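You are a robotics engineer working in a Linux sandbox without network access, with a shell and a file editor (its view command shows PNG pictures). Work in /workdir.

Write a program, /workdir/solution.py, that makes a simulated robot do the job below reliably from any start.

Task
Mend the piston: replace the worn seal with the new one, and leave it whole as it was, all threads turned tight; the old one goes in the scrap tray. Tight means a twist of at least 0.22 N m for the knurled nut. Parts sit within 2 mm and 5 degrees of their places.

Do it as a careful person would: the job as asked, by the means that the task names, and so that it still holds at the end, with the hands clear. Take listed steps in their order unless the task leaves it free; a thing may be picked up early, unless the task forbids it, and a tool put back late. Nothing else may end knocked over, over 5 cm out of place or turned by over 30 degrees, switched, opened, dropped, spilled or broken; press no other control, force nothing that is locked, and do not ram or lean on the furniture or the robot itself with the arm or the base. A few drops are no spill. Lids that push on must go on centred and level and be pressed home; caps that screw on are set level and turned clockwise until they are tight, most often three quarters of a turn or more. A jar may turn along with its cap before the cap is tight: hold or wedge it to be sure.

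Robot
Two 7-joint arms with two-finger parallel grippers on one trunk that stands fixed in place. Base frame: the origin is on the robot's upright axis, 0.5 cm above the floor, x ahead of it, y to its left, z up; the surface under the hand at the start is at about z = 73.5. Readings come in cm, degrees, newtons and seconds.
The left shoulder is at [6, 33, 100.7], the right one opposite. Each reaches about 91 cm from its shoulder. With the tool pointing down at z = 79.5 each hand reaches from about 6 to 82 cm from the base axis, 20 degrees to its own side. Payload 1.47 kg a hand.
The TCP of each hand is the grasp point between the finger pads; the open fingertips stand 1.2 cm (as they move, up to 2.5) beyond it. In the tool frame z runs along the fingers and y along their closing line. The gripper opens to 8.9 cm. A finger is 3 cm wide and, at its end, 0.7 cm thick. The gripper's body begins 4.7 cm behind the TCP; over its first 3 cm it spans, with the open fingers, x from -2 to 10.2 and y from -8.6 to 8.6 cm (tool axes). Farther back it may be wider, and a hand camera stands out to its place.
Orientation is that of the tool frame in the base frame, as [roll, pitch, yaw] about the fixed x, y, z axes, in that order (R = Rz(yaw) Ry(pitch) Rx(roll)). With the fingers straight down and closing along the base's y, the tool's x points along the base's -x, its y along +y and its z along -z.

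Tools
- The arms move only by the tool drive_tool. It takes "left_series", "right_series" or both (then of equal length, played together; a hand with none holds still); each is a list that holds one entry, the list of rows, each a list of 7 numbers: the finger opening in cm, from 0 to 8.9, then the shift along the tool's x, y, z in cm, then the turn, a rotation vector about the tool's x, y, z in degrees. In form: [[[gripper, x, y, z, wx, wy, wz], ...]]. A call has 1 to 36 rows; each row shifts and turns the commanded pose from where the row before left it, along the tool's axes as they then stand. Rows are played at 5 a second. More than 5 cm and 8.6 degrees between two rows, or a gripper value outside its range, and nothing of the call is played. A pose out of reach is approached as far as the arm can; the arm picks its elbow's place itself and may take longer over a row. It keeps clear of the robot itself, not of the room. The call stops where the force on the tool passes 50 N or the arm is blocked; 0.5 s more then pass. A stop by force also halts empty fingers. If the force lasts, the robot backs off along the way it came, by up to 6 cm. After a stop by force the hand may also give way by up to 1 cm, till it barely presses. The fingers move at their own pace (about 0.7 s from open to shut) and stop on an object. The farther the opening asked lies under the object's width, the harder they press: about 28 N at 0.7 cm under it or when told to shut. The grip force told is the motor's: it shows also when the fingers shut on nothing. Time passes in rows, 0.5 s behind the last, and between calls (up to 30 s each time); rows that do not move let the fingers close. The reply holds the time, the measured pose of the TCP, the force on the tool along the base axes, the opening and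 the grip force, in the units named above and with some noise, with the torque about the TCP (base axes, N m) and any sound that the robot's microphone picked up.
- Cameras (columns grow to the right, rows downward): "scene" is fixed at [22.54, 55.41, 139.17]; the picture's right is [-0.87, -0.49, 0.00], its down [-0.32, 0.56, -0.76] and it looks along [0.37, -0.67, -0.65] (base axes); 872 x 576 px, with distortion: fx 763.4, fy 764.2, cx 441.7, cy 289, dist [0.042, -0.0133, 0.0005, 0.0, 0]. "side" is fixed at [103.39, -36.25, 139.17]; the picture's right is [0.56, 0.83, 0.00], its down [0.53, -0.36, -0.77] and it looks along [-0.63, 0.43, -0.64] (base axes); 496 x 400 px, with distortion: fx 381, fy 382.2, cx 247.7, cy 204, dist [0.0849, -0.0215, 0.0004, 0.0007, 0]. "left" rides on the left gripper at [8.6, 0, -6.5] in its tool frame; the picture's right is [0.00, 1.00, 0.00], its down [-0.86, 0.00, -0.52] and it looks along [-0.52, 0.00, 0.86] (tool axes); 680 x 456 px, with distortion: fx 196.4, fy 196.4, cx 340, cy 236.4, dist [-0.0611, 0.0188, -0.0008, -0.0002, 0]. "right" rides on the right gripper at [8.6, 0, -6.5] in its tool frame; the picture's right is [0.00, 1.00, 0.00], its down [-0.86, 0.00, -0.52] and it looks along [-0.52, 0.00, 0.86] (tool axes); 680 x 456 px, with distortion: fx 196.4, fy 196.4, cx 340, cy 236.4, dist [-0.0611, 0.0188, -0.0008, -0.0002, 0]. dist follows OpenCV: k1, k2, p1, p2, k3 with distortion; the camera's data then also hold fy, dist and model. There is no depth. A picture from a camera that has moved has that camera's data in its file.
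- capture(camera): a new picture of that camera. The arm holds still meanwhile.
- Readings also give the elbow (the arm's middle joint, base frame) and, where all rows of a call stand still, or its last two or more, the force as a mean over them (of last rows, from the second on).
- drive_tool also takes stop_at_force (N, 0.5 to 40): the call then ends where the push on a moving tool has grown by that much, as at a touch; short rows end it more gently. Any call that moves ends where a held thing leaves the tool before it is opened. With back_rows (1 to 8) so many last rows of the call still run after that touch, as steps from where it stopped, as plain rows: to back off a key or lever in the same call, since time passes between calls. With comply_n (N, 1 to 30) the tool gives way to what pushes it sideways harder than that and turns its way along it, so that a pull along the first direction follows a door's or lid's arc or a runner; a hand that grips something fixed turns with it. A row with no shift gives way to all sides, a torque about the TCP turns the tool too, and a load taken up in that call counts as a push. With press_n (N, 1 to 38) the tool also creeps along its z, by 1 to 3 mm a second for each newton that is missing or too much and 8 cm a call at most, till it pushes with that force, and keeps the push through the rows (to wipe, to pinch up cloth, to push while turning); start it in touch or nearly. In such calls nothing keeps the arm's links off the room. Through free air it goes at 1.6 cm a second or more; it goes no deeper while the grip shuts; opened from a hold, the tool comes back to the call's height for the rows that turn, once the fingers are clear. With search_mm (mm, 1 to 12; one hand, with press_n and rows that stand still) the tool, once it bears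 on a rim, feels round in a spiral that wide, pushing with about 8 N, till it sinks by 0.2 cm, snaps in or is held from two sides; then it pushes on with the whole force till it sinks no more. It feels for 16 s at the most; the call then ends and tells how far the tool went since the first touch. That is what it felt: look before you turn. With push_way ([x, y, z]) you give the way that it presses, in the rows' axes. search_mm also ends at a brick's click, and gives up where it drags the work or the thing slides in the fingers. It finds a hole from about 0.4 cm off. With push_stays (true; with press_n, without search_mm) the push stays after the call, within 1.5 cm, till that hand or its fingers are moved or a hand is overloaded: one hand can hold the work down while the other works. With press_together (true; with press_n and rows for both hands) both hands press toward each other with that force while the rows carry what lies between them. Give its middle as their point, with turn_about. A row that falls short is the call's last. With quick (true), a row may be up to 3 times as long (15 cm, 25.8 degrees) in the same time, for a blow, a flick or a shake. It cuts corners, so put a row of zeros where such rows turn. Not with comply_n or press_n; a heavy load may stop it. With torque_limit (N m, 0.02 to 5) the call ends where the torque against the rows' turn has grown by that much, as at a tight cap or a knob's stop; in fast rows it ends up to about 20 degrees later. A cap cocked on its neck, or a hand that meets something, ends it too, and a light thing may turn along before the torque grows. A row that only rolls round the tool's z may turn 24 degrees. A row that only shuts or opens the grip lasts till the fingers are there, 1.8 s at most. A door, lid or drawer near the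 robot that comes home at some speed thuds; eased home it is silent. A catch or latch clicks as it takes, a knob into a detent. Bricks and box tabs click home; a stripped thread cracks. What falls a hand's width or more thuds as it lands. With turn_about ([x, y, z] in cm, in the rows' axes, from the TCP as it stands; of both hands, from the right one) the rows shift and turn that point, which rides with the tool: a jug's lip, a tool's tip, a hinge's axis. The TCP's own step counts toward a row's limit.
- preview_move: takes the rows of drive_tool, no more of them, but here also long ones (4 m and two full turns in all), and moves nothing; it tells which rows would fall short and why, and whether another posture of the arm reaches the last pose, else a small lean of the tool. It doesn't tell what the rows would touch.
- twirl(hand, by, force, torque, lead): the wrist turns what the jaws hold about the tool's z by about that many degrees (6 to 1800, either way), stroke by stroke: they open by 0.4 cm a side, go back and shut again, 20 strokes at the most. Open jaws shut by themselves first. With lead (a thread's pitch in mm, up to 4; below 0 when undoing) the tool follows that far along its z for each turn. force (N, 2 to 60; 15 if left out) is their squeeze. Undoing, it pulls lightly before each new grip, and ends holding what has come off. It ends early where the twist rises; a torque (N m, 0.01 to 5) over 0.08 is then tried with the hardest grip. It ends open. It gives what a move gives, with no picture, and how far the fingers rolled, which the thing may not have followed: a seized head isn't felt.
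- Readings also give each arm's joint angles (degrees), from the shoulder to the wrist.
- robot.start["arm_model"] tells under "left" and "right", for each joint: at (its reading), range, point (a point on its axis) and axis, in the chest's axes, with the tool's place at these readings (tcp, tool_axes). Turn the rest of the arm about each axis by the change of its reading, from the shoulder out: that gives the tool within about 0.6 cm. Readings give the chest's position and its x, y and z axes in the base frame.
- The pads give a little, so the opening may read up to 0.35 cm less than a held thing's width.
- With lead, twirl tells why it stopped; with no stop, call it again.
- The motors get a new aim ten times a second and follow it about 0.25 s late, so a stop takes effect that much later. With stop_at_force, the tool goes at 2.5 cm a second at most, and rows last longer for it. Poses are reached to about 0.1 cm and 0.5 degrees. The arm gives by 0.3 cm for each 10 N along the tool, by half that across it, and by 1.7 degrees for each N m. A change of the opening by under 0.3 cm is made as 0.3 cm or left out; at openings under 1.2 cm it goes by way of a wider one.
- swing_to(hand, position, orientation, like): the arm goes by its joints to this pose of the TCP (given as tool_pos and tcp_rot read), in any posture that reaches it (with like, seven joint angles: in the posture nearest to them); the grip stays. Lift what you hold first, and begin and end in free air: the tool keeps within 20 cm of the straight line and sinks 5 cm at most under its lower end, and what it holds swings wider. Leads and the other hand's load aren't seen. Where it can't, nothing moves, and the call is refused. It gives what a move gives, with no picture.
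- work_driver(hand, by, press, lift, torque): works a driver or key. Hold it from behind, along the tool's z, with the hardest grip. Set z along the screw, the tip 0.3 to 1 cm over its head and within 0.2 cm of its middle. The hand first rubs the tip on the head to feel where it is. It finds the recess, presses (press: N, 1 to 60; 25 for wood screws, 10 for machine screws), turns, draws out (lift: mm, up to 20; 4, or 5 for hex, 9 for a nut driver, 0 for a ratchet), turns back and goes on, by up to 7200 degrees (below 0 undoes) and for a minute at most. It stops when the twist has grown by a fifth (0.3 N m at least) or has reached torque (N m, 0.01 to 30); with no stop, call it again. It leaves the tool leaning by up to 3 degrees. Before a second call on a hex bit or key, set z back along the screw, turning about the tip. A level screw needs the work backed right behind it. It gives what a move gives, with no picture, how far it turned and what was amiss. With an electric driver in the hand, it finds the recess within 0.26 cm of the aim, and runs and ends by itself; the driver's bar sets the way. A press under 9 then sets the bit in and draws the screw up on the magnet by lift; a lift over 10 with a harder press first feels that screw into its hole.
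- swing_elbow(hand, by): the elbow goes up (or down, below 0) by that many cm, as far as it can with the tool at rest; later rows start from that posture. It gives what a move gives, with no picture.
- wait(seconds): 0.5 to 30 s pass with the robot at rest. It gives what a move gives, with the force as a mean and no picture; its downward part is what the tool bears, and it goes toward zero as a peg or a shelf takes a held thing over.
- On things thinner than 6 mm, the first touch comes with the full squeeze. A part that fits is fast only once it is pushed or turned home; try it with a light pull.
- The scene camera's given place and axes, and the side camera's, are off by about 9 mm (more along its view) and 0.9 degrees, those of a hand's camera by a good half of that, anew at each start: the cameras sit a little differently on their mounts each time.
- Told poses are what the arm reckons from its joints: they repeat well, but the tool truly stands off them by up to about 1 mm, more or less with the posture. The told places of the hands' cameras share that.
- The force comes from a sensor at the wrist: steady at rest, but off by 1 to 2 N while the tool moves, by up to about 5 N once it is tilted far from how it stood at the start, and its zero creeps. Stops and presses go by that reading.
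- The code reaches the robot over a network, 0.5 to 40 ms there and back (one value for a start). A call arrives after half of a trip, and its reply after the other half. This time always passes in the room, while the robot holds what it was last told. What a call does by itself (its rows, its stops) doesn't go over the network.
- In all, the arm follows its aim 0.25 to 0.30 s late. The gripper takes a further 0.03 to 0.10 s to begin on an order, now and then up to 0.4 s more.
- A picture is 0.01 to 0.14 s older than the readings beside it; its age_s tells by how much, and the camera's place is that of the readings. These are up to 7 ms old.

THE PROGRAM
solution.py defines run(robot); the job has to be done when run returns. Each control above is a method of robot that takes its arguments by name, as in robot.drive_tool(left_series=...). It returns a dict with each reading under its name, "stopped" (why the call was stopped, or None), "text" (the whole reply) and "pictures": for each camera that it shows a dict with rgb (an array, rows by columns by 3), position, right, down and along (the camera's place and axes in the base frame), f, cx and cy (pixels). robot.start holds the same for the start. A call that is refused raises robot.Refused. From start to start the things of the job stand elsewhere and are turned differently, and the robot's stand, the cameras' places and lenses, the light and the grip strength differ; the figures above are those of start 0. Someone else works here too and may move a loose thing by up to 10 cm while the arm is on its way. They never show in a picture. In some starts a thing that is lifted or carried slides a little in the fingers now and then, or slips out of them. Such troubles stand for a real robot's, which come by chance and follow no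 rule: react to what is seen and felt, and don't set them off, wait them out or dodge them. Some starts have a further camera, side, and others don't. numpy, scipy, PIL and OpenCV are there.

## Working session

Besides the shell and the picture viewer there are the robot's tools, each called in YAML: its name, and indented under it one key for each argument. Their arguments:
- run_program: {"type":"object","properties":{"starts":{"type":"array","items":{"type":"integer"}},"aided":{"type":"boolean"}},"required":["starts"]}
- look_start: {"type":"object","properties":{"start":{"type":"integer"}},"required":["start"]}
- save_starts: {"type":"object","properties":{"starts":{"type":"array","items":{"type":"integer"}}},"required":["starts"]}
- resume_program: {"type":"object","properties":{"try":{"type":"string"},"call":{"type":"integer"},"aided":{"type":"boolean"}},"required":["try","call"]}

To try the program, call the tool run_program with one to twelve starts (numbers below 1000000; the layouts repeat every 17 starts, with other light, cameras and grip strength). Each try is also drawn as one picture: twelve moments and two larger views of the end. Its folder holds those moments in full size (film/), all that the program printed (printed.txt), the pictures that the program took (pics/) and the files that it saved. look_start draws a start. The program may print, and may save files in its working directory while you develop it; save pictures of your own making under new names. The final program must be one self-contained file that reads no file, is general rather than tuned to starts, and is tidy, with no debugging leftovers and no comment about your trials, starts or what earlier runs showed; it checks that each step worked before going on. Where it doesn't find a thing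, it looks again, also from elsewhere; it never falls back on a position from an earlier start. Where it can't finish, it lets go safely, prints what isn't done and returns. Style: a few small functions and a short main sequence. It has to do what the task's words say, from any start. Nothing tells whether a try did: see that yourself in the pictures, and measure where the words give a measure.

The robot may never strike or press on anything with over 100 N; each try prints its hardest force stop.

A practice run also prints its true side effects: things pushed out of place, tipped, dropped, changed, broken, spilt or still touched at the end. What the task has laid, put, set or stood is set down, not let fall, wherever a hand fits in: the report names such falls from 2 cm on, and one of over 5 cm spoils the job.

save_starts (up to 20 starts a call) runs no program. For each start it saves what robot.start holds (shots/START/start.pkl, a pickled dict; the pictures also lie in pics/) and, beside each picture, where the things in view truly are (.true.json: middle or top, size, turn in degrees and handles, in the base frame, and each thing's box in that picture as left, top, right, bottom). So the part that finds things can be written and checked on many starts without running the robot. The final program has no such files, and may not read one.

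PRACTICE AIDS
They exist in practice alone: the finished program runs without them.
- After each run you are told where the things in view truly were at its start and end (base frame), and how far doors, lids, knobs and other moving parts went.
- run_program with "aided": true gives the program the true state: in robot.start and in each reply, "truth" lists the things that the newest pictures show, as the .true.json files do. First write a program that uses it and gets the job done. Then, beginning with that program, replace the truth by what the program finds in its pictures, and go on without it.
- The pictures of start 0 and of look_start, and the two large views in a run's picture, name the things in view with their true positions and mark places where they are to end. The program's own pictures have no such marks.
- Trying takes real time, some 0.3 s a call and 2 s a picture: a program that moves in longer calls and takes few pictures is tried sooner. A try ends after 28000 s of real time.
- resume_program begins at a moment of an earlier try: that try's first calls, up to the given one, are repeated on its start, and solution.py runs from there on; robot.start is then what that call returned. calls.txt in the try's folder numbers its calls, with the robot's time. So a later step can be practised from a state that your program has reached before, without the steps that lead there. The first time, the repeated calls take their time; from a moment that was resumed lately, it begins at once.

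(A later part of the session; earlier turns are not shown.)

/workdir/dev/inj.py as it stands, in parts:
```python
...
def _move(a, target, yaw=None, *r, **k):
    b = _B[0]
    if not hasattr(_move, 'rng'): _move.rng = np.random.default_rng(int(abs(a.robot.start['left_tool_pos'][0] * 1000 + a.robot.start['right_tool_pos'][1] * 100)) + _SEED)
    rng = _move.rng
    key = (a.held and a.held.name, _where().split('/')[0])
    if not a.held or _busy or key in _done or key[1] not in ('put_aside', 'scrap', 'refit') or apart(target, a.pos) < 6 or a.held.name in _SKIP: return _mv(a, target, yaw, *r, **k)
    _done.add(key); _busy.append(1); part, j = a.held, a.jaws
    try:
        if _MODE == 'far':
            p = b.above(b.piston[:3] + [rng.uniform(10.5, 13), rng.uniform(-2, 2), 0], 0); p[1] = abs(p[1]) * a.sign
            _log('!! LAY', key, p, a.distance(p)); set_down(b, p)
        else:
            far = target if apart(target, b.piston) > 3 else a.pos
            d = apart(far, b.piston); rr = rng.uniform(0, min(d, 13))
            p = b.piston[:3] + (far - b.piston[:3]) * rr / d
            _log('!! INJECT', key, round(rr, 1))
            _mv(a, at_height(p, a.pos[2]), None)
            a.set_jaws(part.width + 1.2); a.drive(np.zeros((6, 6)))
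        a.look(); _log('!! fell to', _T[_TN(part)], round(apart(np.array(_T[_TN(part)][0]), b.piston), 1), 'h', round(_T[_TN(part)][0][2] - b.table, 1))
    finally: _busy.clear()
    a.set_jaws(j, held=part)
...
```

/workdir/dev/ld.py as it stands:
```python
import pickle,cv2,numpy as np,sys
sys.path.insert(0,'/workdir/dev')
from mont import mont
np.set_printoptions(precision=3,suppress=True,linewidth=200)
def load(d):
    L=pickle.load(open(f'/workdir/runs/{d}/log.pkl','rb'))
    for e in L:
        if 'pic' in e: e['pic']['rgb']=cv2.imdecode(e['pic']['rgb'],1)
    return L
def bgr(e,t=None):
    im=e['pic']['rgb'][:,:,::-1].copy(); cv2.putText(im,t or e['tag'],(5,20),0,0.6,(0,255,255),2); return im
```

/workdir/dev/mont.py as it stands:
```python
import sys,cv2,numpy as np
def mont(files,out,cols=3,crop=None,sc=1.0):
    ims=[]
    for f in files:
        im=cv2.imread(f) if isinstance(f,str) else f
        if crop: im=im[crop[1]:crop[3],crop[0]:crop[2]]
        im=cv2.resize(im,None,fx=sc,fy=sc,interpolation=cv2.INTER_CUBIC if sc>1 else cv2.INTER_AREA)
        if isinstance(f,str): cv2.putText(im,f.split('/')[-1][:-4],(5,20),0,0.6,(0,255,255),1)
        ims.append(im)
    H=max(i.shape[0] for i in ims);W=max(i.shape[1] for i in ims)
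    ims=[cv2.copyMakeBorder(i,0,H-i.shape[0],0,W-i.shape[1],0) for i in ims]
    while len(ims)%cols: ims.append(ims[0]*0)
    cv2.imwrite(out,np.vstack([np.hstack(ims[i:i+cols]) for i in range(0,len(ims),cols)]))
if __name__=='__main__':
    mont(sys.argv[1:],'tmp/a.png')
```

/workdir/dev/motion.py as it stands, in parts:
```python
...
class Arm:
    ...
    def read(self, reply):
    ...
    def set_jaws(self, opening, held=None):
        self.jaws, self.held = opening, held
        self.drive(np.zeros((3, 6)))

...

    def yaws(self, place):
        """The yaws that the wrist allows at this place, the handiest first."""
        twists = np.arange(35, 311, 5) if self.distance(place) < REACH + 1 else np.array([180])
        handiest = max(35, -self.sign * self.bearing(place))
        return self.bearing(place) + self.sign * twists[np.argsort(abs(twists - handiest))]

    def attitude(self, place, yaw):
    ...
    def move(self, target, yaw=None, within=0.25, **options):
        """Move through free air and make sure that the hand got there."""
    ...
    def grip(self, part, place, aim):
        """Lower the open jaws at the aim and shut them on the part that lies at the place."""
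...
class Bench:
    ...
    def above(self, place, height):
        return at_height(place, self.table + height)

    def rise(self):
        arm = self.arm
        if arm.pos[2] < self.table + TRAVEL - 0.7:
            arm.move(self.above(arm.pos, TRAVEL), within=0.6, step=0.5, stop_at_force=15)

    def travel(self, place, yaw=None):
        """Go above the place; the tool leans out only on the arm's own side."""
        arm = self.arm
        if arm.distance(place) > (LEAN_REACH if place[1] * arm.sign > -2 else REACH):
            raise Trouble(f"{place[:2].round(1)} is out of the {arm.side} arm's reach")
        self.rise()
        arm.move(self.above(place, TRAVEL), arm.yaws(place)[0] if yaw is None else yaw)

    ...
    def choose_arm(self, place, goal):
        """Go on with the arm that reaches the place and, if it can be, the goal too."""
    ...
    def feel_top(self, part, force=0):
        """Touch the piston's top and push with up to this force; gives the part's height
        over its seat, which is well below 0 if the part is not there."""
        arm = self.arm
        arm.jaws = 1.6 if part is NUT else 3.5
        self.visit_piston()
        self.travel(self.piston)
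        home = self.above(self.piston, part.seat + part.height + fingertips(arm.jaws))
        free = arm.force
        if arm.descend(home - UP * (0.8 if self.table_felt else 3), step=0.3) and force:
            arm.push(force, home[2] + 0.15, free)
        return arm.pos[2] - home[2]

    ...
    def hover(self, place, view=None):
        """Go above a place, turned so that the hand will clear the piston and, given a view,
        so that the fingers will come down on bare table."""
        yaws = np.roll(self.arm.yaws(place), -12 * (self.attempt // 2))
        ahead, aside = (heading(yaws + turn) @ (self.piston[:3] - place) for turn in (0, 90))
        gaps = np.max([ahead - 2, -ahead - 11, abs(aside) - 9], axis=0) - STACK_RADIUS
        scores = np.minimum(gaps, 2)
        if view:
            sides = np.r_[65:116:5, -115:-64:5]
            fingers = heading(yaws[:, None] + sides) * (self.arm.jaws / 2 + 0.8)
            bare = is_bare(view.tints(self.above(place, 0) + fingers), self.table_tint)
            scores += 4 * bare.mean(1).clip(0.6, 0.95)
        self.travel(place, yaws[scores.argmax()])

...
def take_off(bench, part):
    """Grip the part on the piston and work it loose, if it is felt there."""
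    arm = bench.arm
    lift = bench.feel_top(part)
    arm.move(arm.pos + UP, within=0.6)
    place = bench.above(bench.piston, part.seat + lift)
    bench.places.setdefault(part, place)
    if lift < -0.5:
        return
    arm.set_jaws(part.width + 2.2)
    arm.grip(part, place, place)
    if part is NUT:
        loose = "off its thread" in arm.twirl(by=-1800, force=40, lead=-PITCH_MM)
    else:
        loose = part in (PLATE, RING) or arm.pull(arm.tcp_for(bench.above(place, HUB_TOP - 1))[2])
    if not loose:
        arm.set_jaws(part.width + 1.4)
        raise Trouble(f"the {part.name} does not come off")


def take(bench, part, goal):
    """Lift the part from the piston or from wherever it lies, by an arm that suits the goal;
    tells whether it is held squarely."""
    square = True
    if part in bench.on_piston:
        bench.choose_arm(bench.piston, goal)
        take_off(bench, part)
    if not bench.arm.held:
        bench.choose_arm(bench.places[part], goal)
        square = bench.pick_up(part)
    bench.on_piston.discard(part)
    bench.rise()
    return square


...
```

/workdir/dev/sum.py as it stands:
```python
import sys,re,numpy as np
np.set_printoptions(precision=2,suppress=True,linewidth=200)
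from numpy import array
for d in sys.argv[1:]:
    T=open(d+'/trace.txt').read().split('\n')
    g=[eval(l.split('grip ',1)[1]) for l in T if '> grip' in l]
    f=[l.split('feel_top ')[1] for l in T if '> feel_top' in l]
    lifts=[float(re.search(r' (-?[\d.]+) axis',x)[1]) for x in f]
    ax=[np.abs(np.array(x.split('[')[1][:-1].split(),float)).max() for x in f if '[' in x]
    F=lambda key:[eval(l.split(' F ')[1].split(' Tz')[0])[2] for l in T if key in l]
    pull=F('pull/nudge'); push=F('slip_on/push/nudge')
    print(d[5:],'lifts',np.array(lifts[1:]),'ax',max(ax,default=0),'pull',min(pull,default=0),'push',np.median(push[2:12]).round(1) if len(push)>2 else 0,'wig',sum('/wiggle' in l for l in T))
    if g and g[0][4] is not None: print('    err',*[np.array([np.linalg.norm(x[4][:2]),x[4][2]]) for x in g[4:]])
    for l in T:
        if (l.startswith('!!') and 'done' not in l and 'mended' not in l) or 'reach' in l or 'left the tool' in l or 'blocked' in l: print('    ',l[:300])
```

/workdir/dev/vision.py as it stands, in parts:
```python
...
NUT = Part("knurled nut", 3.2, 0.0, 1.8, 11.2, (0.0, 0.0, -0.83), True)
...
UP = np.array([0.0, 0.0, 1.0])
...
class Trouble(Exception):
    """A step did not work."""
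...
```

```bash
cd /workdir && python dev/sum.py runs/017* | cut -c1-420; (cat dev/vision.py dev/motion.py dev/dbg.py dev/inj.py; echo "_MODE='drop'; _SEED=0; _SKIP=('knurled nut',)") > solution.py
```

```text
017_start23 lifts [ 0.   -0.8   0.02  0.01 -0.93  0.04 -0.75 -0.73  0.03 -0.8   0.03 -0.8   0.04  0.  ] ax 0.07 pull -7.5 push 11.2 wig 2
    err [ 0.02 -0.03] [0.11 0.03] [ 0.09 -0.  ] [0.16 0.08] [ 0.07 -0.05] [ 0.05 -0.01] [ 0.07 -0.07] [ 0.06 -0.02] [ 0.02 -0.  ] [0.01 0.  ] [ 0.1  -0.08] [ 0.04 -0.03] [ 0.07 -0.05] [ 0.02 -0.07] [ 0.07 -0.13] [0.05 0.04]
     !! LAY ('knurled nut', 'put_aside') [71.19 -0.63 74.66] 72.78008720232096
     !! fell to ([71.1, -0.5, 75.6], 120.0, 0) 10.6 h 0.9
     !! Trouble: the knurled nut is not in the fingers.
     !! LAY ('end plate', 'put_aside') [72.86 -1.29 74.66] 73.98892392775147
     !! fell to ([72.9, -1.3, 75.2], 121.0, 0) 12.4 h 0.5
     !! Trouble: the end plate is not in the fingers.
     !! LAY ('guide ring', 'put_aside') [71.38 -1.18 74.66] 72.708838025997
     !! fell to ([71.4, -1.2, 75.3], 122.0, 0) 10.9 h 0.6
     !! Trouble: the guide ring is not in the fingers.
     !! LAY ('worn seal', 'scrap') [72.12  0.6  74.66] 73.64024067349385
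     !! fell to ([72.2, 0.8, 75.3], 61.0, 0) 11.7 h 0.6
     !! Trouble: the worn seal is not in the fingers.
     !! LAY ('new seal', 'refit') [72.33 -0.5  74.66] 73.85788824089697
     !! fell to ([72.3, -0.5, 75.3], 131.0, 0) 11.8 h 0.6
     !! Trouble: the new seal is not in the fingers.
     !! LAY ('guide ring', 'refit') [72.18 -0.76 74.66] 73.60985016555001
     !! fell to ([72.0, -0.9, 75.3], 124.0, 0) 11.5 h 0.6
     !! Trouble: the guide ring is not in the fingers.
     !! LAY ('end plate', 'refit') [72.06 -0.89 74.66] 73.44057456953368
     !! fell to ([72.1, -0.9, 75.2], 123.0, 0) 11.6 h 0.5
     !! Trouble: the end plate is not in the fingers.
     !! LAY ('knurled nut', 'refit') [73.13 -2.52 74.66] 73.71797540179878
     !! fell to ([73.2, -2.6, 75.6], 119.0, 0) 13.0 h 0.9
     !! Trouble: the knurled nut is not in the fingers.
     !! The nut took a twist of 0.38 N m.
```

run_program:
  starts: [17,20,1,4,7,9]
  aided: true

```text
start 17: the program ran to its end; ended at 1148 s after 497 calls; force stops 0; side effects: none; picture: runs/018_start17/film.png
truly, at the start (base frame, cm): filler piston middle [55.8, 4.9, 79.4], turned -83.0 degrees; seal middle [58.2, -18.9, 74.5], turned -94.0 degrees; guide ring middle [55.8, 4.9, 83.1], turned -83.0 degrees; end plate middle [55.8, 4.9, 84.2], turned -83.0 degrees; knurled nut middle [55.8, 4.9, 85.6], turned -83.0 degrees; worn seal middle [55.8, 4.9, 81.9], turned -83.0 degrees; scrap tray top [54.3, 19.8, 73.9], turned -83.0 degrees; service tray middle [58.2, -18.9, 74.1], turned -94.0 degrees; scrap tray middle [54.3, 19.8, 75.0], turned -83.0 degrees
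truly, at the end (base frame, cm): 
Trouble: the end plate is not in the fingers.
Trouble: the end plate is not where it was seen.
Trouble: the guide ring is not in the fingers.
Trouble: the worn seal is not in the fingers.
Trouble: the worn seal is not where it was seen.
Trouble: the new seal is not in the fingers.
Trouble: the guide ring is not in the fingers.
Trouble: the end plate is not in the fingers.
Trouble: the end plate is not where it was seen.
The nut took a twist of 0.40 N m.
The piston is mended.

start 20: the program ran to its end; ended at 1072 s after 443 calls; force stops 0; side effects: none; picture: runs/018_start20/film.png
truly, at the start (base frame, cm): filler piston middle [59.8, 2.2, 80.9], turned -84.0 degrees; seal middle [54.6, -23.5, 76.0], turned -73.0 degrees; guide ring middle [59.8, 2.2, 84.6], turned -84.0 degrees; end plate middle [59.8, 2.2, 85.7], turned -84.0 degrees; knurled nut middle [59.8, 2.2, 87.1], turned -84.0 degrees; worn seal middle [59.8, 2.2, 83.4], turned -84.0 degrees; scrap tray top [61.0, 21.0, 75.4], turned -88.0 degrees; service tray middle [54.6, -23.5, 75.6], turned -73.0 degrees; scrap tray middle [61.0, 21.0, 76.5], turned -88.0 degrees
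truly, at the end (base frame, cm): filler piston middle [59.8, 2.2, 80.9], turned -84.0 degrees; seal middle [59.8, 2.2, 83.4], turned -85.0 degrees; guide ring middle [59.8, 2.2, 84.6], turned -75.0 degrees; end plate middle [59.8, 2.2, 85.7], turned -159.0 degrees; knurled nut middle [59.8, 2.2, 87.1], turned -112.0 degrees; worn seal middle [61.6, 21.2, 76.0], turned -169.0 degrees; scrap tray top [61.0, 21.0, 75.4], turned -88.0 degrees; service tray middle [54.7, -23.6, 75.6], turned -73.0 degrees; scrap tray middle [61.0, 21.0, 76.5], turned -88.0 degrees
Trouble: the end plate is not in the fingers.
Trouble: the guide ring is not in the fingers.
Trouble: the worn seal is not in the fingers.
Trouble: the new seal is not in the fingers.
Trouble: the new seal is not in the fingers.
Trouble: the new seal is not in the fingers.
Trouble: the guide ring is not in the fingers.
Trouble: the end plate is not in the fingers.
The nut took a twist of 0.37 N m.
The piston is mended.

start 1: the program ran to its end; ended at 1110 s after 479 calls; force stops 0; side effects: none; picture: runs/018_start1/film.png
truly, at the start (base frame, cm): filler piston middle [43.0, 1.4, 79.8], turned -113.0 degrees; seal middle [42.4, -24.6, 74.9], turned -107.0 degrees; guide ring middle [43.0, 1.4, 83.5], turned -113.0 degrees; end plate middle [43.0, 1.4, 84.6], turned -113.0 degrees; knurled nut middle [43.0, 1.4, 86.0], turned -113.0 degrees; worn seal middle [43.0, 1.4, 82.3], turned -113.0 degrees; scrap tray top [45.9, 21.1, 74.3], turned -83.0 degrees; service tray middle [42.4, -24.6, 74.5], turned -107.0 degrees; piston leaflet middle [75.7, -7.2, 87.1], turned -105.0 degrees; scrap tray middle [45.9, 21.1, 75.4], turned -83.0 degrees
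truly, at the end (base frame, cm): filler piston middle [42.4, 1.6, 79.8], turned -118.0 degrees; seal middle [42.4, 1.7, 82.3], turned 164.0 degrees; guide ring middle [42.4, 1.6, 83.5], turned -151.0 degrees; end plate middle [42.4, 1.7, 84.6], turned 67.0 degrees; knurled nut middle [42.4, 1.6, 86.0], turned -143.0 degrees; worn seal middle [46.0, 21.2, 74.9], turned -99.0 degrees; scrap tray top [46.0, 21.1, 74.3], turned -83.0 degrees; service tray middle [42.4, -24.5, 74.5], turned -107.0 degrees; scrap tray middle [46.0, 21.1, 75.4], turned -83.0 degrees
Trouble: the end plate is not in the fingers.
Trouble: the end plate is not where it was seen.
Trouble: the guide ring is not in the fingers.
Trouble: the worn seal is not in the fingers.
Trouble: the worn seal is not where it was seen.
Trouble: the new seal is not in the fingers.
Trouble: the new seal is not where it was seen.
Trouble: the guide ring is not in the fingers.
Trouble: the end plate is not in the fingers.
The nut took a twist of 0.36 N m.
The piston is mended.

start 4: the program ran to its end; ended at 993 s after 469 calls; force stops 0; side effects: none; picture: runs/018_start4/film.png
truly, at the start (base frame, cm): filler piston middle [63.0, 3.6, 80.6], turned -83.0 degrees; seal middle [54.3, -21.0, 75.6], turned -76.0 degrees; guide ring middle [63.0, 3.6, 84.2], turned -83.0 degrees; end plate middle [63.0, 3.6, 85.3], turned -83.0 degrees; knurled nut middle [63.0, 3.6, 86.7], turned -83.0 degrees; worn seal middle [63.0, 3.6, 83.0], turned -83.0 degrees; scrap tray top [49.8, 20.1, 75.0], turned -99.0 degrees; scrap tray middle [49.8, 20.1, 76.1], turned -99.0 degrees; service tray middle [54.3, -21.0, 75.2], turned -76.0 degrees
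truly, at the end (base frame, cm): filler piston middle [63.0, 3.5, 80.6], turned -83.0 degrees; seal middle [63.1, 3.5, 83.0], turned 98.0 degrees; guide ring middle [52.3, 0.5, 77.1], turned -130.0 degrees; end plate middle [51.3, -4.5, 75.1], turned -114.0 degrees; knurled nut middle [50.8, 3.6, 75.5], turned 91.0 degrees; worn seal middle [49.6, 20.0, 75.6], turned -72.0 degrees; scrap tray top [49.9, 20.1, 75.0], turned -99.0 degrees; scrap tray middle [49.9, 20.1, 76.1], turned -99.0 degrees; service tray middle [54.7, -20.8, 75.2], turned -76.0 degrees
Trouble: the end plate is not in the fingers.
Trouble: the guide ring is not in the fingers.
Trouble: the guide ring is not where it was seen.
Trouble: the worn seal is not in the fingers.
Trouble: the new seal is not in the fingers.
Trouble: the new seal is not where it was seen.
Trouble: the new seal is not in the fingers.
Trouble: the guide ring is not in the fingers.
Trouble: the guide ring is not where it was seen.
Trouble: the guide ring is not in the fingers.
Trouble: the guide ring is nowhere to be seen.
Trouble: the guide ring is nowhere to be seen.
Trouble: the guide ring is nowhere to be seen.
Trouble: the guide ring is nowhere to be seen.
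Trouble: the guide ring is nowhere to be seen.
Trouble: the guide ring is nowhere to be seen.
Not done: refit the guide ring, refit the end plate, refit the knurled nut.

start 7: the program ran to its end; ended at 1140 s after 467 calls; force stops 0; side effects: none; picture: runs/018_start7/film.png
truly, at the start (base frame, cm): filler piston middle [62.3, 10.5, 79.1], turned -81.0 degrees; seal middle [53.5, -13.4, 74.2], turned -78.0 degrees; guide ring middle [62.3, 10.5, 82.8], turned -81.0 degrees; end plate middle [62.3, 10.5, 83.9], turned -81.0 degrees; knurled nut middle [62.3, 10.5, 85.3], turned -81.0 degrees; worn seal middle [62.3, 10.5, 81.6], turned -81.0 degrees; scrap tray top [58.8, 32.2, 73.6], turned -118.0 degrees; service tray middle [53.5, -13.4, 73.8], turned -78.0 degrees
truly, at the end (base frame, cm): filler piston middle [62.3, 10.5, 79.1], turned -81.0 degrees; seal middle [62.4, 10.5, 81.6], turned -133.0 degrees; guide ring middle [62.3, 10.5, 82.8], turned -62.0 degrees; end plate middle [62.3, 10.5, 83.9], turned -93.0 degrees; knurled nut middle [62.3, 10.5, 85.3], turned 61.0 degrees; worn seal middle [57.8, 32.4, 74.2], turned -15.0 degrees; scrap tray top [58.9, 32.2, 73.6], turned -118.0 degrees; scrap tray middle [58.9, 32.2, 74.7], turned -118.0 degrees; service tray middle [53.5, -13.4, 73.8], turned -78.0 degrees
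Trouble: the end plate is not in the fingers.
Trouble: the guide ring is not in the fingers.
Trouble: the fingers do not get round the guide ring.
Trouble: the worn seal is not in the fingers.
Trouble: the worn seal is not where it was seen.
Trouble: the fingers do not get round the worn seal.
Trouble: the fingers do not get round the worn seal.
Trouble: the new seal is not in the fingers.
Trouble: the guide ring is not in the fingers.
Trouble: the end plate is not in the fingers.
The nut took a twist of 0.45 N m.
The piston is mended.

start 9: the program ran to its end; ended at 599 s after 299 calls; force stops 0; side effects: none; picture: runs/018_start9/film.png
truly, at the start (base frame, cm): filler piston middle [50.0, -2.0, 80.6], turned -76.0 degrees; seal middle [51.3, -28.0, 75.7], turned -84.0 degrees; guide ring middle [50.0, -2.0, 84.3], turned -76.0 degrees; end plate middle [50.0, -2.0, 85.4], turned -76.0 degrees; knurled nut middle [50.0, -2.0, 86.8], turned -76.0 degrees; worn seal middle [50.0, -2.0, 83.1], turned -76.0 degrees; scrap tray top [63.1, 12.6, 75.1], turned -101.0 degrees; scrap tray middle [63.1, 12.6, 76.2], turned -101.0 degrees; service tray middle [51.3, -28.0, 75.3], turned -84.0 degrees
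truly, at the end (base frame, cm): filler piston middle [50.0, -2.0, 80.6], turned -76.0 degrees; seal middle [51.3, -28.0, 75.7], turned -84.0 degrees; guide ring middle [50.8, 16.1, 75.3], turned -53.0 degrees; end plate middle [43.7, 19.8, 75.2], turned -70.0 degrees; knurled nut middle [44.5, 10.8, 75.6], turned -81.0 degrees; worn seal middle [50.0, -1.6, 84.7], turned -70.0 degrees; scrap tray top [63.1, 12.6, 75.1], turned -101.0 degrees; service tray middle [51.3, -28.0, 75.3], turned -84.0 degrees
Trouble: the end plate is not in the fingers.
Trouble: the guide ring is not in the fingers.
Trouble: the guide ring is not in the fingers.
Trouble: the guide ring is not in the fingers.
Trouble: the worn seal is not in the fingers.
Trouble: the worn seal is not in the fingers.
Trouble: the worn seal is not in the fingers.
Trouble: the worn seal is not in the fingers.
Trouble: the worn seal is not in the fingers.
Trouble: the worn seal is not in the fingers.
Trouble: the worn seal is not in the fingers.
Trouble: the worn seal is not in the fingers.
Trouble: the worn seal is not in the fingers.
Not done: scrap the worn seal, refit the new seal, refit the guide ring, refit the end plate, refit the knurled nut.
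```

```bash
cd /workdir && grep -h '^!!' runs/018_start4/trace.txt | sed -n 15,22p | cut -c1-120; grep -n '^!!' runs/018_start9/trace.txt | cut -c1-120 | head -14; awk '/INJECT \(.worn/{f=1} f' runs/018_start9/trace.txt | head -34 | cut -c1-200; cat > dev/t4.py <<'E'
from ld import *
ims=[]
for d,sel in [a.split(':') for a in sys.argv[1:]]:
    L=load(d)
    for i in map(int,sel.split(',')):
        e=L[i] if i<0 else min(L,key=lambda e:abs(e['n']-i))
        ims.append(e['pic']['rgb'][0:310,140:540,::-1].copy())
        cv2.putText(ims[-1],f"{d[4:]} {e['n']} {e['h']} {e['tag'][-22:]}",(5,20),0,0.5,(0,255,255),1)
mont(ims,'/workdir/tmp/a.png',cols=4)
E
awk '/INJECT \(.guide ring., .refit/{f=1} f' runs/018_start4/trace.txt | grep -v 'match_piston\|spot_piston' | head -60 | cut -c1-170
```

```text
!! Trouble: the new seal is not in the fingers.
!! INJECT ('guide ring', 'refit') 7.2
!! fell to ([51.4, 0.9, 76.2], -125.0, 156) 11.9 h 1.6
!! Trouble: the guide ring is not in the fingers.
!! Trouble: the guide ring is not where it was seen.
!! Trouble: the guide ring is not in the fingers.
!! Trouble: the guide ring is nowhere to be seen.
!! Trouble: the guide ring is nowhere to be seen.
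82:!! INJECT ('end plate', 'put_aside') 13.0
87:!! fell to ([38.9, -9.5, 75.2], -69.0, 0) 13.4 h 0.5
89:!! Trouble: the end plate is not in the fingers.
128:!! Trouble: the guide ring is not in the fingers.
146:!! Trouble: the guide ring is not in the fingers.
163:!! INJECT ('guide ring', 'put_aside') 7.7
167:!! fell to ([49.9, -2.0, 84.3], -76.0, 0) 0.1 h 9.6
169:!! Trouble: the guide ring is not in the fingers.
250:!! INJECT ('worn seal', 'scrap') 1.1
255:!! fell to ([50.2, -1.8, 84.8], -67.0, 27) 0.4 h 10.1
257:!! Trouble: the worn seal is not in the fingers.
270:!! Trouble: the worn seal is not in the fingers.
285:!! Trouble: the worn seal is not in the fingers.
303:!! Trouble: the worn seal is not in the fingers.
!! INJECT ('worn seal', 'scrap') 1.1
185 429.4 scrap/visit_scrap_tray/visit/search/peek/move l [50.69, -1.3, 91.23] [-179.7, 0.0, -178.6] F [0.7, 0.6, -0.4] Tz 0.0 w 5.04 gf 28.0 j7 -141.5 
186 430.8 scrap/visit_scrap_tray/visit/search/peek/set_jaws l [50.69, -1.3, 91.23] [-179.7, 0.0, -178.6] F [0.6, 0.6, -0.2] Tz 0.0 w 6.37 gf 0.0 j7 -141.5 
187 432.5 scrap/visit_scrap_tray/visit/search/peek l [50.69, -1.29, 91.23] [-179.7, 0.0, -178.6] F [0.6, 0.6, 0.0] Tz 0.0 w 6.37 gf 0.0 j7 -141.5 
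      {'worn seal': ([50.2, -1.8, 84.8], -67.0, 27)}
!! fell to ([50.2, -1.8, 84.8], -67.0, 27) 0.4 h 10.1
189 434.1 scrap/visit_scrap_tray/visit/search/peek/set_jaws l [50.69, -1.29, 91.23] [-179.7, 0.0, -178.6] F [0.6, 0.7, -0.1] Tz 0.0 w 3.47 gf 0.0 j7 -141.5 
!! Trouble: the worn seal is not in the fingers.
190 435.7 empty_hand/set_jaws l [50.69, -1.29, 91.23] [-179.7, 0.0, -178.6] F [0.6, 0.5, 0.0] Tz 0.0 w 6.56 gf 0.0 j7 -141.5 
191 436.8 scrap/take/take_off/feel_top/visit_piston/visit/search/peek/move l [49.9, -2.05, 91.31] [179.8, -0.2, -178.5] F [0.7, 0.7, -0.1] Tz 0.0 w 3.47 gf 0.1 j7 -140.0 
   > match_piston 0.49
   > spot_piston ('', (array([ 49.94,  -2.1 ,  76.76, 194.18]), 1.0))
193 438.4 scrap/take/take_off/feel_top/travel/move l [49.92, -2.13, 91.21] [-179.9, 0.5, -178.5] F [0.4, 0.8, -0.4] Tz 0.0 w 3.47 gf 0.1 j7 -139.8 
194 441.0 scrap/take/take_off/feel_top/descend l [49.91, -2.23, 88.71] [-179.8, 0.4, -178.5] F [0.7, -0.7, -1.1] Tz 0.0 w 3.47 gf 1.0 j7 -139.7 row 11 (left hand): touch
195 442.0 scrap/take/take_off/feel_top/descend/nudge l [49.99, -2.24, 88.66] [-179.7, 0.5, -178.5] F [0.5, -0.5, 1.7] Tz 0.0 w 3.47 gf 1.0 j7 -139.7 
   > feel_top worn seal 2.49 axis err [-0.06 -0.1 ]
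196 443.1 scrap/take/take_off/move l [49.97, -2.22, 89.54] [-179.9, 0.5, -178.5] F [0.6, 0.7, -0.1] Tz 0.0 w 3.47 gf 0.1 j7 -139.6 
197 444.7 scrap/take/take_off/set_jaws l [49.97, -2.22, 89.54] [-179.9, 0.5, -178.5] F [0.6, 0.7, 0.0] Tz 0.0 w 7.36 gf 0.1 j7 -139.6 
198 446.6 scrap/take/take_off/grip/descend l [49.92, -2.09, 87.54] [-179.9, 0.5, -178.5] F [0.5, 0.9, -0.1] Tz 0.0 w 7.36 gf 0.0 j7 -139.6 
199 448.2 scrap/take/take_off/grip/set_jaws l [49.95, -2.4, 87.83] [-179.6, 0.6, -178.7] F [1.3, -3.0, 2.0] Tz -0.04 w 3.68 gf 6.4 j7 -139.7 
!! Trouble: the worn seal is not in the fingers.
200 450.1 empty_hand/set_jaws l [49.96, -2.4, 87.86] [-179.6, 0.7, -178.8] F [0.6, 0.6, -0.3] Tz 0.0 w 6.59 gf 0.1 j7 -139.7 
201 452.5 empty_hand/rise/move l [49.96, -2.11, 90.89] [180.0, 0.5, -178.8] F [0.4, 0.7, 0.0] Tz 0.0 w 6.59 gf 0.0 j7 -139.7 
202 453.6 scrap/take/take_off/feel_top/visit_piston/visit/search/peek/move l [49.96, -2.1, 91.23] [-179.8, -0.3, -178.3] F [0.5, 0.9, -0.2] Tz 0.0 w 3.52 gf 0.0 j7 -139.8 
      {'worn seal': ([50.2, -1.7, 84.8], -66.0, 27)}
   > match_piston 0.49
   > spot_piston ('', (array([ 49.96,  -2.11,  76.71, 194.15]), 1.0))
204 455.2 scrap/take/take_off/feel_top/travel/move l [49.94, -2.1, 91.22] [-179.9, 0.2, -178.8] F [0.4, 0.8, -0.2] Tz -0.01 w 3.52 gf 0.0 j7 -139.9 
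205 458.1 scrap/take/take_off/feel_top/descend l [49.97, -2.2, 88.58] [-179.9, 0.2, -178.8] F [1.4, -1.3, -0.7] Tz 0.02 w 3.55 gf 0.9 j7 -139.8 row 12 (left hand): touch
206 459.0 scrap/take/take_off/feel_top/descend/nudge l [49.98, -2.22, 88.54] [-179.8, 0.3, -178.8] F [0.3, -0.4, 2.2] Tz 0.0 w 3.55 gf 1.1 j7 -139.8 
   > feel_top worn seal 2.37 axis err [-0.04 -0.11]
207 460.1 scrap/take/take_off/move l [50.01, -2.13, 89.45] [180.0, 0.2, -178.8] F [0.5, 0.9, 0.0] Tz 0.0 w 3.52 gf 0.1 j7 -139.8 
208 461.7 scrap/take/take_off/set_jaws l [50.01, -2.13, 89.45] [180.0, 0.2, -178.8] F [0.7, 0.9, 0.0] Tz 0.0 w 7.39 gf 0.0 j7 -139.8 
209 463.6 scrap/take/take_off/grip/descend l [49.97, -2.12, 87.33] [180.0, 0.2, -178.8] F [0.4, 0.9, 0.0] Tz 0.01 w 7.39 gf 0.0 j7 -139.7 
!! INJECT ('guide ring', 'refit') 7.2
323 721.8 refit/slip_on/visit_piston/visit/search/peek/move l [56.06, 1.88, 91.18] [-179.7, 0.1, -178.2] F [-0.1, -0.1, -0.1] Tz 0.0 w 4.96 gf 27.3 j7 -142.0 
324 723.1 refit/slip_on/visit_piston/visit/search/peek/set_jaws l [56.05, 1.88, 91.18] [-179.7, 0.1, -178.2] F [0.0, -0.1, 0.4] Tz 0.0 w 6.27 gf 0.0 j7 -142.0  heard: thu
325 724.9 refit/slip_on/visit_piston/visit/search/peek l [56.05, 1.88, 91.18] [-179.7, 0.1, -178.2] F [0.0, -0.1, 0.3] Tz -0.01 w 6.27 gf 0.0 j7 -142.0 
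      {'guide ring': ([51.4, 0.9, 76.2], -125.0, 156)}
!! fell to ([51.4, 0.9, 76.2], -125.0, 156) 11.9 h 1.6
327 726.3 refit/slip_on/visit_piston/visit/search/peek/set_jaws l [56.05, 1.88, 91.18] [-179.7, 0.1, -178.2] F [-0.1, -0.1, 0.3] Tz 0.0 w 3.36 gf 0.0 j7 -142.0 
!! Trouble: the guide ring is not in the fingers.
328 727.9 empty_hand/set_jaws l [56.05, 1.88, 91.18] [-179.7, 0.1, -178.2] F [-0.1, 0.0, 0.4] Tz 0.0 w 6.48 gf 0.0 j7 -142.0 
329 729.3 refit/take/take_off/feel_top/visit_piston/visit/search/peek/move l [62.99, 3.53, 91.06] [179.9, 0.1, -172.4] F [0.0, 0.0, 0.3] Tz 0.0 w 3.47 gf 0.0 j7 -140.8 
331 730.9 refit/take/take_off/feel_top/travel/move l [62.97, 3.53, 91.05] [179.9, 0.1, -172.5] F [0.0, 0.0, 0.3] Tz 0.0 w 3.47 gf 0.0 j7 -140.8 
332 735.0 refit/take/take_off/feel_top/descend l [63.04, 3.55, 86.5] [179.9, 0.1, -172.5] F [0.3, -0.1, 0.4] Tz 0.0 w 3.47 gf 0.1 j7 -141.1 
   > feel_top guide ring -0.72 axis err [0.01 0.05]
333 736.2 refit/take/take_off/move l [62.98, 3.57, 87.49] [179.9, 0.1, -172.5] F [0.1, -0.2, 0.3] Tz 0.0 w 3.47 gf 0.0 j7 -141.1 
334 738.8 refit/take/pick_up/visit/search/peek/rise/move l [63.0, 3.53, 91.05] [179.9, 0.1, -172.5] F [0.1, -0.2, 0.2] Tz 0.0 w 7.28 gf 0.2 j7 -141.3 
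335 740.2 refit/take/pick_up/visit/search/peek/move l [56.05, 1.9, 91.15] [-179.8, -0.2, -176.6] F [0.2, 0.0, 0.2] Tz -0.01 w 7.28 gf 0.0 j7 -140.7 
   > match_part ('guide ring', 1.02)
   > match_part ('guide ring', 0.84)
   > match_part ('guide ring', 0.7)
   > spot_part ('guide ring', (array([51.39,  0.91, 75.25]), 0.57))
337 741.7 refit/take/pick_up/visit/search/peek/move l [51.41, 0.98, 91.07] [179.9, 0.0, 179.9] F [0.3, 0.0, 0.3] Tz 0.0 w 7.28 gf 0.0 j7 -140.6 
   > match_part ('guide ring', 0.81)
   > match_part ('guide ring', 0.75)
   > match_part ('guide ring', 0.68)
   > spot_part ('guide ring', (array([51.17,  0.96, 75.61]), 0.46))
339 744.6 refit/take/pick_up/hover/travel/move l [51.21, 0.89, 91.11] [180.0, 0.1, -115.6] F [0.2, 0.0, 0.3] Tz 0.0 w 7.28 gf 0.0 j7 -77.9 
340 749.4 refit/take/pick_up/descend l [51.16, 0.83, 82.15] [180.0, 0.1, -115.6] F [0.1, -0.1, 0.5] Tz 0.0 w 7.28 gf 0.1 j7 -77.7 
   > match_part ('guide ring', 0.46)
   > match_part ('guide ring', 0.55)
   > match_part ('guide ring', 0.51)
   > spot_part ('guide ring', None)
!! Trouble: the guide ring is not where it was seen.
342 754.0 empty_hand/rise/move l [51.15, 0.87, 91.21] [180.0, 0.1, -115.6] F [0.2, -0.1, 0.2] Tz 0.0 w 7.28 gf 0.1 j7 -78.3 
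343 756.6 refit/take/take_off/feel_top/visit_piston/visit/search/peek/move l [63.03, 3.63, 91.03] [-179.8, 0.2, -172.2] F [0.1, -0.1, 0.4] Tz 0.01 w 3.47 gf 0.0 j7 -140.2
345 758.3 refit/take/take_off/feel_top/travel/move l [62.98, 3.54, 91.13] [179.9, -0.2, -172.1] F [0.2, -0.2, 0.4] Tz 0.0 w 3.47 gf 0.1 j7 -140.1 
346 762.5 refit/take/take_off/feel_top/descend l [62.99, 3.5, 86.46] [179.9, -0.3, -172.1] F [0.2, 0.0, 0.5] Tz 0.01 w 3.47 gf 0.1 j7 -139.5 
   > feel_top guide ring -0.76 axis err [-0.    0.03]
347 763.6 refit/take/take_off/move l [62.93, 3.52, 87.49] [179.9, -0.2, -172.1] F [0.1, -0.2, 0.4] Tz 0.0 w 3.47 gf 0.1 j7 -139.6 
348 766.2 refit/take/pick_up/visit/search/peek/rise/move l [62.93, 3.5, 91.07] [179.9, -0.2, -172.1] F [0.1, 0.1, 0.2] Tz 0.01 w 7.28 gf 0.0 j7 -139.9 
349 768.0 refit/take/pick_up/visit/search/peek/move l [51.18, 1.02, 91.11] [180.0, -0.1, 179.7] F [0.1, 0.1, 0.4] Tz 0.02 w 7.28 gf 0.1 j7 -140.6 
   > match_part ('guide ring', 0.83)
   > match_part ('guide ring', 0.77)
   > match_part ('guide ring', 0.7)
   > spot_part ('guide ring', (array([51.35,  0.96, 75.37]), 0.45))
351 770.9 refit/take/pick_up/hover/travel/move l [51.38, 0.93, 91.13] [-179.8, 0.1, -115.4] F [0.3, 0.1, 0.3] Tz 0.01 w 7.28 gf 0.0 j7 -77.6 
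352 775.7 refit/take/pick_up/descend l [51.39, 0.91, 82.0] [-179.9, 0.1, -115.5] F [0.1, 0.0, 0.4] Tz 0.01 w 7.28 gf 0.1 j7 -76.3 
   > match_part ('guide ring', 0.44)
   > match_part ('guide ring', 0.52)
   > match_part ('guide ring', 0.47)
   > spot_part ('guide ring', None)
354 778.3 refit/take/pick_up/grip/descend l [51.33, 0.94, 78.19] [-180.0, 0.1, -115.5] F [-0.1, -0.1, 1.2] Tz 0.01 w 7.28 gf 0.4 j7 -76.5 row 10 (left hand): touch
355 779.3 refit/take/pick_up/grip/descend/nudge l [51.35, 0.93, 78.18] [-180.0, 0.2, -115.4] F [-0.4, 0.3, 3.6] Tz 0.0 w 7.33 gf 0.7 j7 -76.5 
356 780.9 refit/take/pick_up/grip/set_jaws l [51.62, 0.76, 78.67] [-179.7, 0.2, -115.5] F [0.9, -0.6, 9.6] Tz 0.0 w 3.6 gf 3.6 j7 -76.4 
!! Trouble: the guide ring is not in the fingers.
357 783.4 empty_hand/set_jaws l [51.69, 0.71, 78.75] [-179.6, 0.3, -115.5] F [0.1, 0.1, 0.2] Tz 0.01 w 6.53 gf 0.1 j7 -76.4 
358 789.4 empty_hand/rise/move l [51.33, 0.92, 90.22] [-179.7, 0.3, -115.5] F [0.2, -0.2, 0.3] Tz 0.0 w 6.53 gf 0.0 j7 -77.5 
359 790.7 empty_hand/rise/move l [51.7, 0.71, 91.08] [-179.7, 0.3, -115.5] F [0.0, 0.0, 0.0] Tz 0.0 w 6.53 gf 0.0 j7 -77.6 
360 793.3 refit/take/take_off/feel_top/visit_piston/visit/search/peek/move l [63.02, 3.6, 91.04] [179.8, -0.3, -172.4] F [0.1, 0.0, 0.6] Tz 0.0 w 3.52 gf 0.0 j7 -139.7 
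      {'guide ring': ([52.3, 0.5, 77.1], -130.0, 90), 'knurled nut': ([50.8, 3.6, 75.5], 91.0, 0)}
362 794.9 refit/take/take_off/feel_top/travel/move l [62.95, 3.5, 91.09] [-179.9, 0.1, -172.4] F [0.1, 0.0, 0.3] Tz 0.0 w 3.52 gf 0.1 j7 -139.5 
```

```bash
cd /workdir && sed -n '120,128p;139,146p' runs/018_start9/trace.txt | cut -c1-220; grep -h -B3 'Trouble: the new seal is not in' runs/018_start20/trace.txt | cut -c1-200;  grep -h -B3 'do not get round' runs/018_start7/trace.txt | cut -c1-180; grep -h 'fell to' runs/018*/trace.txt | cut -c12-80 | paste - - -
```

```text
89 269.2 put_aside/take/take_off/feel_top/descend/nudge r [49.92, -1.85, 87.4] [179.9, 0.2, -179.8] F [-1.0, -1.2, 3.8] Tz -0.01 w 3.47 gf 0.3 j7 -134.6 
   > feel_top guide ring 0.03 axis err [-0.06  0.09]
90 270.4 put_aside/take/take_off/move r [49.96, -1.85, 88.22] [179.9, 0.2, -179.8] F [0.1, -0.4, -0.2] Tz -0.01 w 3.47 gf 0.1 j7 -135.0 
91 271.9 put_aside/take/take_off/set_jaws r [49.96, -1.84, 88.22] [179.9, 0.2, -179.8] F [0.1, -0.2, -0.2] Tz -0.01 w 7.28 gf 0.0 j7 -135.0 
92 273.9 put_aside/take/take_off/grip/descend r [49.87, -1.96, 86.19] [179.9, 0.2, -179.8] F [-0.1, -0.3, -0.2] Tz 0.0 w 7.28 gf 0.1 j7 -134.1 
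93 275.4 put_aside/take/take_off/grip/set_jaws r [49.87, -1.95, 86.2] [179.9, 0.2, -179.8] F [-0.1, 0.1, 0.2] Tz 0.01 w 4.93 gf 27.8 j7 -134.1 
   > grip ('guide ring', 'hold', array([-0.07,  0.  ,  2.42]), 'err', array([-0.06,  0.09,  0.07]))
94 277.1 put_aside/take/rise/move r [49.88, -1.92, 89.11] [179.9, 0.2, -179.8] F [-0.1, -0.3, -0.3] Tz -0.01 w 3.36 gf 0.0 j7 -135.5 row 7 (right hand): the held thing left the tool; the commanded pose is now the measure
!! Trouble: the guide ring is not in the fingers.
   > feel_top guide ring 0.03 axis err [-0.05  0.07]
104 291.4 put_aside/take/take_off/move r [49.85, -1.9, 88.21] [180.0, 0.0, -179.7] F [0.1, -0.2, -0.2] Tz -0.01 w 3.47 gf 0.1 j7 -134.9 
105 292.9 put_aside/take/take_off/set_jaws r [49.85, -1.9, 88.21] [180.0, 0.0, -179.7] F [0.0, -0.2, -0.4] Tz -0.01 w 7.28 gf 0.1 j7 -134.9 
106 294.6 put_aside/take/take_off/grip/descend r [50.03, -1.92, 86.22] [180.0, -0.1, -179.7] F [-0.1, -0.1, -0.2] Tz 0.0 w 7.28 gf 0.1 j7 -134.1 
107 296.2 put_aside/take/take_off/grip/set_jaws r [50.03, -1.92, 86.23] [180.0, -0.1, -179.7] F [0.3, -0.1, 0.1] Tz 0.01 w 4.93 gf 28.1 j7 -134.1 
   > grip ('guide ring', 'hold', array([ 0.07, -0.  ,  2.45]), 'err', array([-0.05,  0.17,  0.07]))
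108 298.6 put_aside/take/rise/move r [49.99, -1.91, 90.87] [180.0, 0.0, -179.7] F [0.0, -0.1, -0.1] Tz -0.01 w 3.36 gf 0.0 j7 -136.1 row 11 (right hand): the held thing left the tool; the commanded pose is now the measur
!! Trouble: the guide ring is not in the fingers.
      {'seal': ([59.0, -11.4, 76.7], 114.0, 163)}
!! fell to ([59.0, -11.4, 76.7], 114.0, 163) 13.7 h 1.7
212 501.5 refit/slip_on/visit_piston/visit/search/peek/set_jaws r [57.73, -8.64, 91.41] [179.8, 0.2, 155.9] F [-0.3, 0.5, -0.1] Tz 0.0 w 3.43 gf 0.0 j7 -131.5 
!! Trouble: the new seal is not in the fingers.
--
   > spot_part ('new seal', (array([ 58.56, -11.34,  75.75]), 0.4))
227 531.2 refit/take/pick_up/grip/descend r [59.04, -11.43, 78.72] [-179.8, 0.2, 1.8] F [-0.4, 0.6, -0.2] Tz 0.01 w 7.37 gf 0.0 j7 7.9 
228 532.8 refit/take/pick_up/grip/set_jaws r [59.25, -11.17, 79.46] [179.9, -0.6, 2.0] F [-0.4, 1.8, 9.3] Tz 0.0 w 3.59 gf 4.6 j7 8.6 
!! Trouble: the new seal is not in the fingers.
--
   > spot_part ('new seal', (array([ 58.85, -11.75,  75.77]), 0.43))
243 573.4 refit/take/pick_up/grip/descend r [59.21, -11.63, 78.62] [179.9, 0.0, 11.6] F [-0.3, 0.5, -0.2] Tz 0.01 w 7.4 gf 0.1 j7 0.5 
244 575.0 refit/take/pick_up/grip/set_jaws r [59.44, -11.41, 79.44] [180.0, -0.9, 11.9] F [-1.1, 1.7, 10.4] Tz 0.0 w 3.67 gf 9.8 j7 0.6 
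!! Trouble: the new seal is not in the fingers.
   > spot_part ('guide ring', (array([50.67,  4.7 , 73.36]), 0.96))
126 327.9 put_aside/take/pick_up/grip/descend l [50.61, 4.73, 76.67] [179.9, -0.1, -132.2] F [-0.1, 0.1, 0.9] Tz 0.02 w 7.3 gf 0.2 j7 -93.1 row 10 (left hand): touch
127 328.8 put_aside/take/pick_up/grip/descend/nudge l [50.62, 4.71, 76.64] [179.8, -0.1, -132.2] F [-0.7, 0.6, 3.7] Tz 0.03 w 7.33 gf 1.7 j7 -92.9 
!! Trouble: the fingers do not get round the guide ring.
--
   > spot_part ('worn seal', None)
208 497.8 scrap/take/pick_up/grip/descend l [61.46, 18.01, 76.87] [-179.9, 0.1, 79.9] F [-0.4, 0.0, 1.0] Tz 0.02 w 7.36 gf 0.1 j7 85.5 row 10 (left hand): touch
209 498.7 scrap/take/pick_up/grip/descend/nudge l [61.5, 18.0, 76.83] [179.8, 0.1, 79.9] F [-0.1, -0.3, 3.1] Tz 0.02 w 7.39 gf 0.8 j7 85.4 
!! Trouble: the fingers do not get round the worn seal.
--
   > spot_part ('worn seal', None)
222 539.3 scrap/take/pick_up/grip/descend l [61.28, 18.03, 76.89] [179.9, 0.1, 79.8] F [0.2, -0.1, -0.2] Tz 0.02 w 7.36 gf 0.0 j7 86.9 row 11 (left hand): touch
223 540.2 scrap/take/pick_up/grip/descend/nudge l [61.38, 18.02, 76.82] [179.8, 0.1, 79.8] F [-0.2, -0.1, 2.5] Tz 0.02 w 7.39 gf 0.7 j7 86.9 
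!! Trouble: the fingers do not get round the worn seal.
([36.7, -0.8, 76.2], -109.0, 0) 6.6 h 2.3	([35.9, 9.6, 74.5], -176.0, 180) 10.9 h 0.6	([43.0, 1.4, 82.3], -113.0, 0) 0.1 h 8.4
([42.4, -24.6, 74.9], -107.0, 0) 26.1 h 1.0	([35.0, 8.0, 74.5], -170.0, 180) 9.8 h 0.6	([31.5, -3.6, 74.4], 67.0, 180) 12.1 h 0.5
([50.6, 1.5, 75.8], -80.0, 0) 6.2 h 2.3	([44.6, 11.5, 74.1], -132.0, 180) 12.9 h 0.6	([55.8, 4.9, 81.9], -83.0, 0) 0.1 h 8.4
([58.2, -18.9, 74.5], -94.0, 0) 24.0 h 1.0	([44.6, 11.5, 74.1], -132.0, 180) 12.9 h 0.6	([44.5, -2.6, 74.0], 10.0, 0) 13.5 h 0.5
([51.0, -4.1, 75.5], -78.0, 0) 10.8 h 0.5	([54.5, -1.6, 77.4], -80.0, 0) 6.5 h 2.4	([60.1, 10.8, 76.6], 84.0, 156) 8.5 h 1.6
([59.0, -11.4, 76.7], 114.0, 163) 13.7 h 1.7	([54.8, -1.4, 77.4], -74.0, 0) 6.1 h 2.4	([49.2, 6.9, 75.5], -155.0, 180) 11.6 h 0.5
([57.6, -0.2, 76.9], -83.0, 0) 6.6 h 2.3	([51.1, 4.9, 76.4], -82.0, 32) 11.9 h 1.8	([63.0, 3.6, 84.6], -83.0, 1) 0.1 h 10.0
([60.7, -7.4, 76.2], 7.0, 25) 11.2 h 1.6	([51.4, 0.9, 76.2], -125.0, 156) 11.9 h 1.6	([52.6, 3.9, 73.7], -84.0, 0) 11.9 h 0.4
([50.6, 4.7, 73.8], -79.0, 0) 13.2 h 0.5	([61.0, 17.8, 75.1], 112.0, 146) 7.4 h 1.8	([60.7, 5.7, 75.6], -72.0, 0) 5.1 h 2.3
([53.1, 6.2, 73.8], -70.0, 0) 10.3 h 0.5	([56.2, 13.2, 75.5], -71.0, 0) 6.8 h 2.2	([38.9, -9.5, 75.2], -69.0, 0) 13.4 h 0.5
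([49.9, -2.0, 84.3], -76.0, 0) 0.1 h 9.6	([50.2, -1.8, 84.8], -67.0, 27) 0.4 h 10.1	
```

```bash
cd /workdir && python dev/sum.py runs/018* | grep -o '^[0-9]*_start[0-9]*\|pull -*[0-9.]* push [0-9.]*' | paste - - ; python - <<'E'
p='dev/motion.py'; s=open(p).read()
def rep(a,b):
    global s
    assert s.count(a)==1,a
    s=s.replace(a,b)
rep('''    def rise(self):
''','''    def yaws(self, place):
        """The working arm's yaws at this place; later attempts put other ones first."""
        return np.roll(self.arm.yaws(place), -12 * (self.attempt // 2))

    def rise(self):
''')
rep("yaws = np.roll(self.arm.yaws(place), -12 * (self.attempt // 2))\n        ahead","yaws = self.yaws(place)\n        ahead")
rep("        self.travel(self.piston)\n","        self.travel(self.piston, self.yaws(self.piston)[0])\n")
rep('''    """Grip the part on the piston and work it loose, if it is felt there."""
    arm = bench.arm
    lift = bench.feel_top(part)
    arm.move(arm.pos + UP, within=0.6)
    place = bench.above(bench.piston, part.seat + lift)
    bench.places.setdefault(part, place)
    if lift < -0.5:
        return
    arm.set_jaws(part.width + 2.2)
    arm.grip(part, place, place)
    if part is NUT:
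''','''    """Grip the part on the piston and work it loose, if it is felt there; tells whether it
    is held squarely. A part that sits high may be tilted, and is gripped deeper."""
    arm = bench.arm
    lift = bench.feel_top(part)
    arm.move(arm.pos + UP, within=0.6)
    place = bench.above(bench.piston, part.seat + max(lift - 1.6, 0))
    bench.places.setdefault(part, place)
    if lift < -0.5:
        return False
    arm.set_jaws(part.width + 2.2)
    arm.grip(part, place, place)
    if part is NUT:
''')
rep('''        raise Trouble(f"the {part.name} does not come off")
''','''        raise Trouble(f"the {part.name} does not come off")
    return lift < 0.25
''')
rep('''    square = True
    if part in bench.on_piston:
        bench.choose_arm(bench.piston, goal)
        take_off(bench, part)
''','''    square = False
    if part in bench.on_piston:
        bench.choose_arm(bench.piston, goal)
        square = take_off(bench, part)
''')
open(p,'w').write(s)
E
sed -i 's/rr = rng.uniform(0, min(d, 13))/rr = rng.uniform(0, min(d, _RMAX))/' dev/inj.py
(cat dev/vision.py dev/motion.py dev/dbg.py dev/inj.py; echo "_MODE='drop'; _SEED=1; _SKIP=(); _RMAX=1.6") > solution.py
```

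```text
018_start1	pull -7.6 push 11.2
018_start17	pull -14.8 push 8.8
018_start20	pull -12.2 push 8.6
018_start4	pull -12.0 push 12.0
018_start7	pull -7.7 push 13.0
018_start9	pull -12.5 push 0
```

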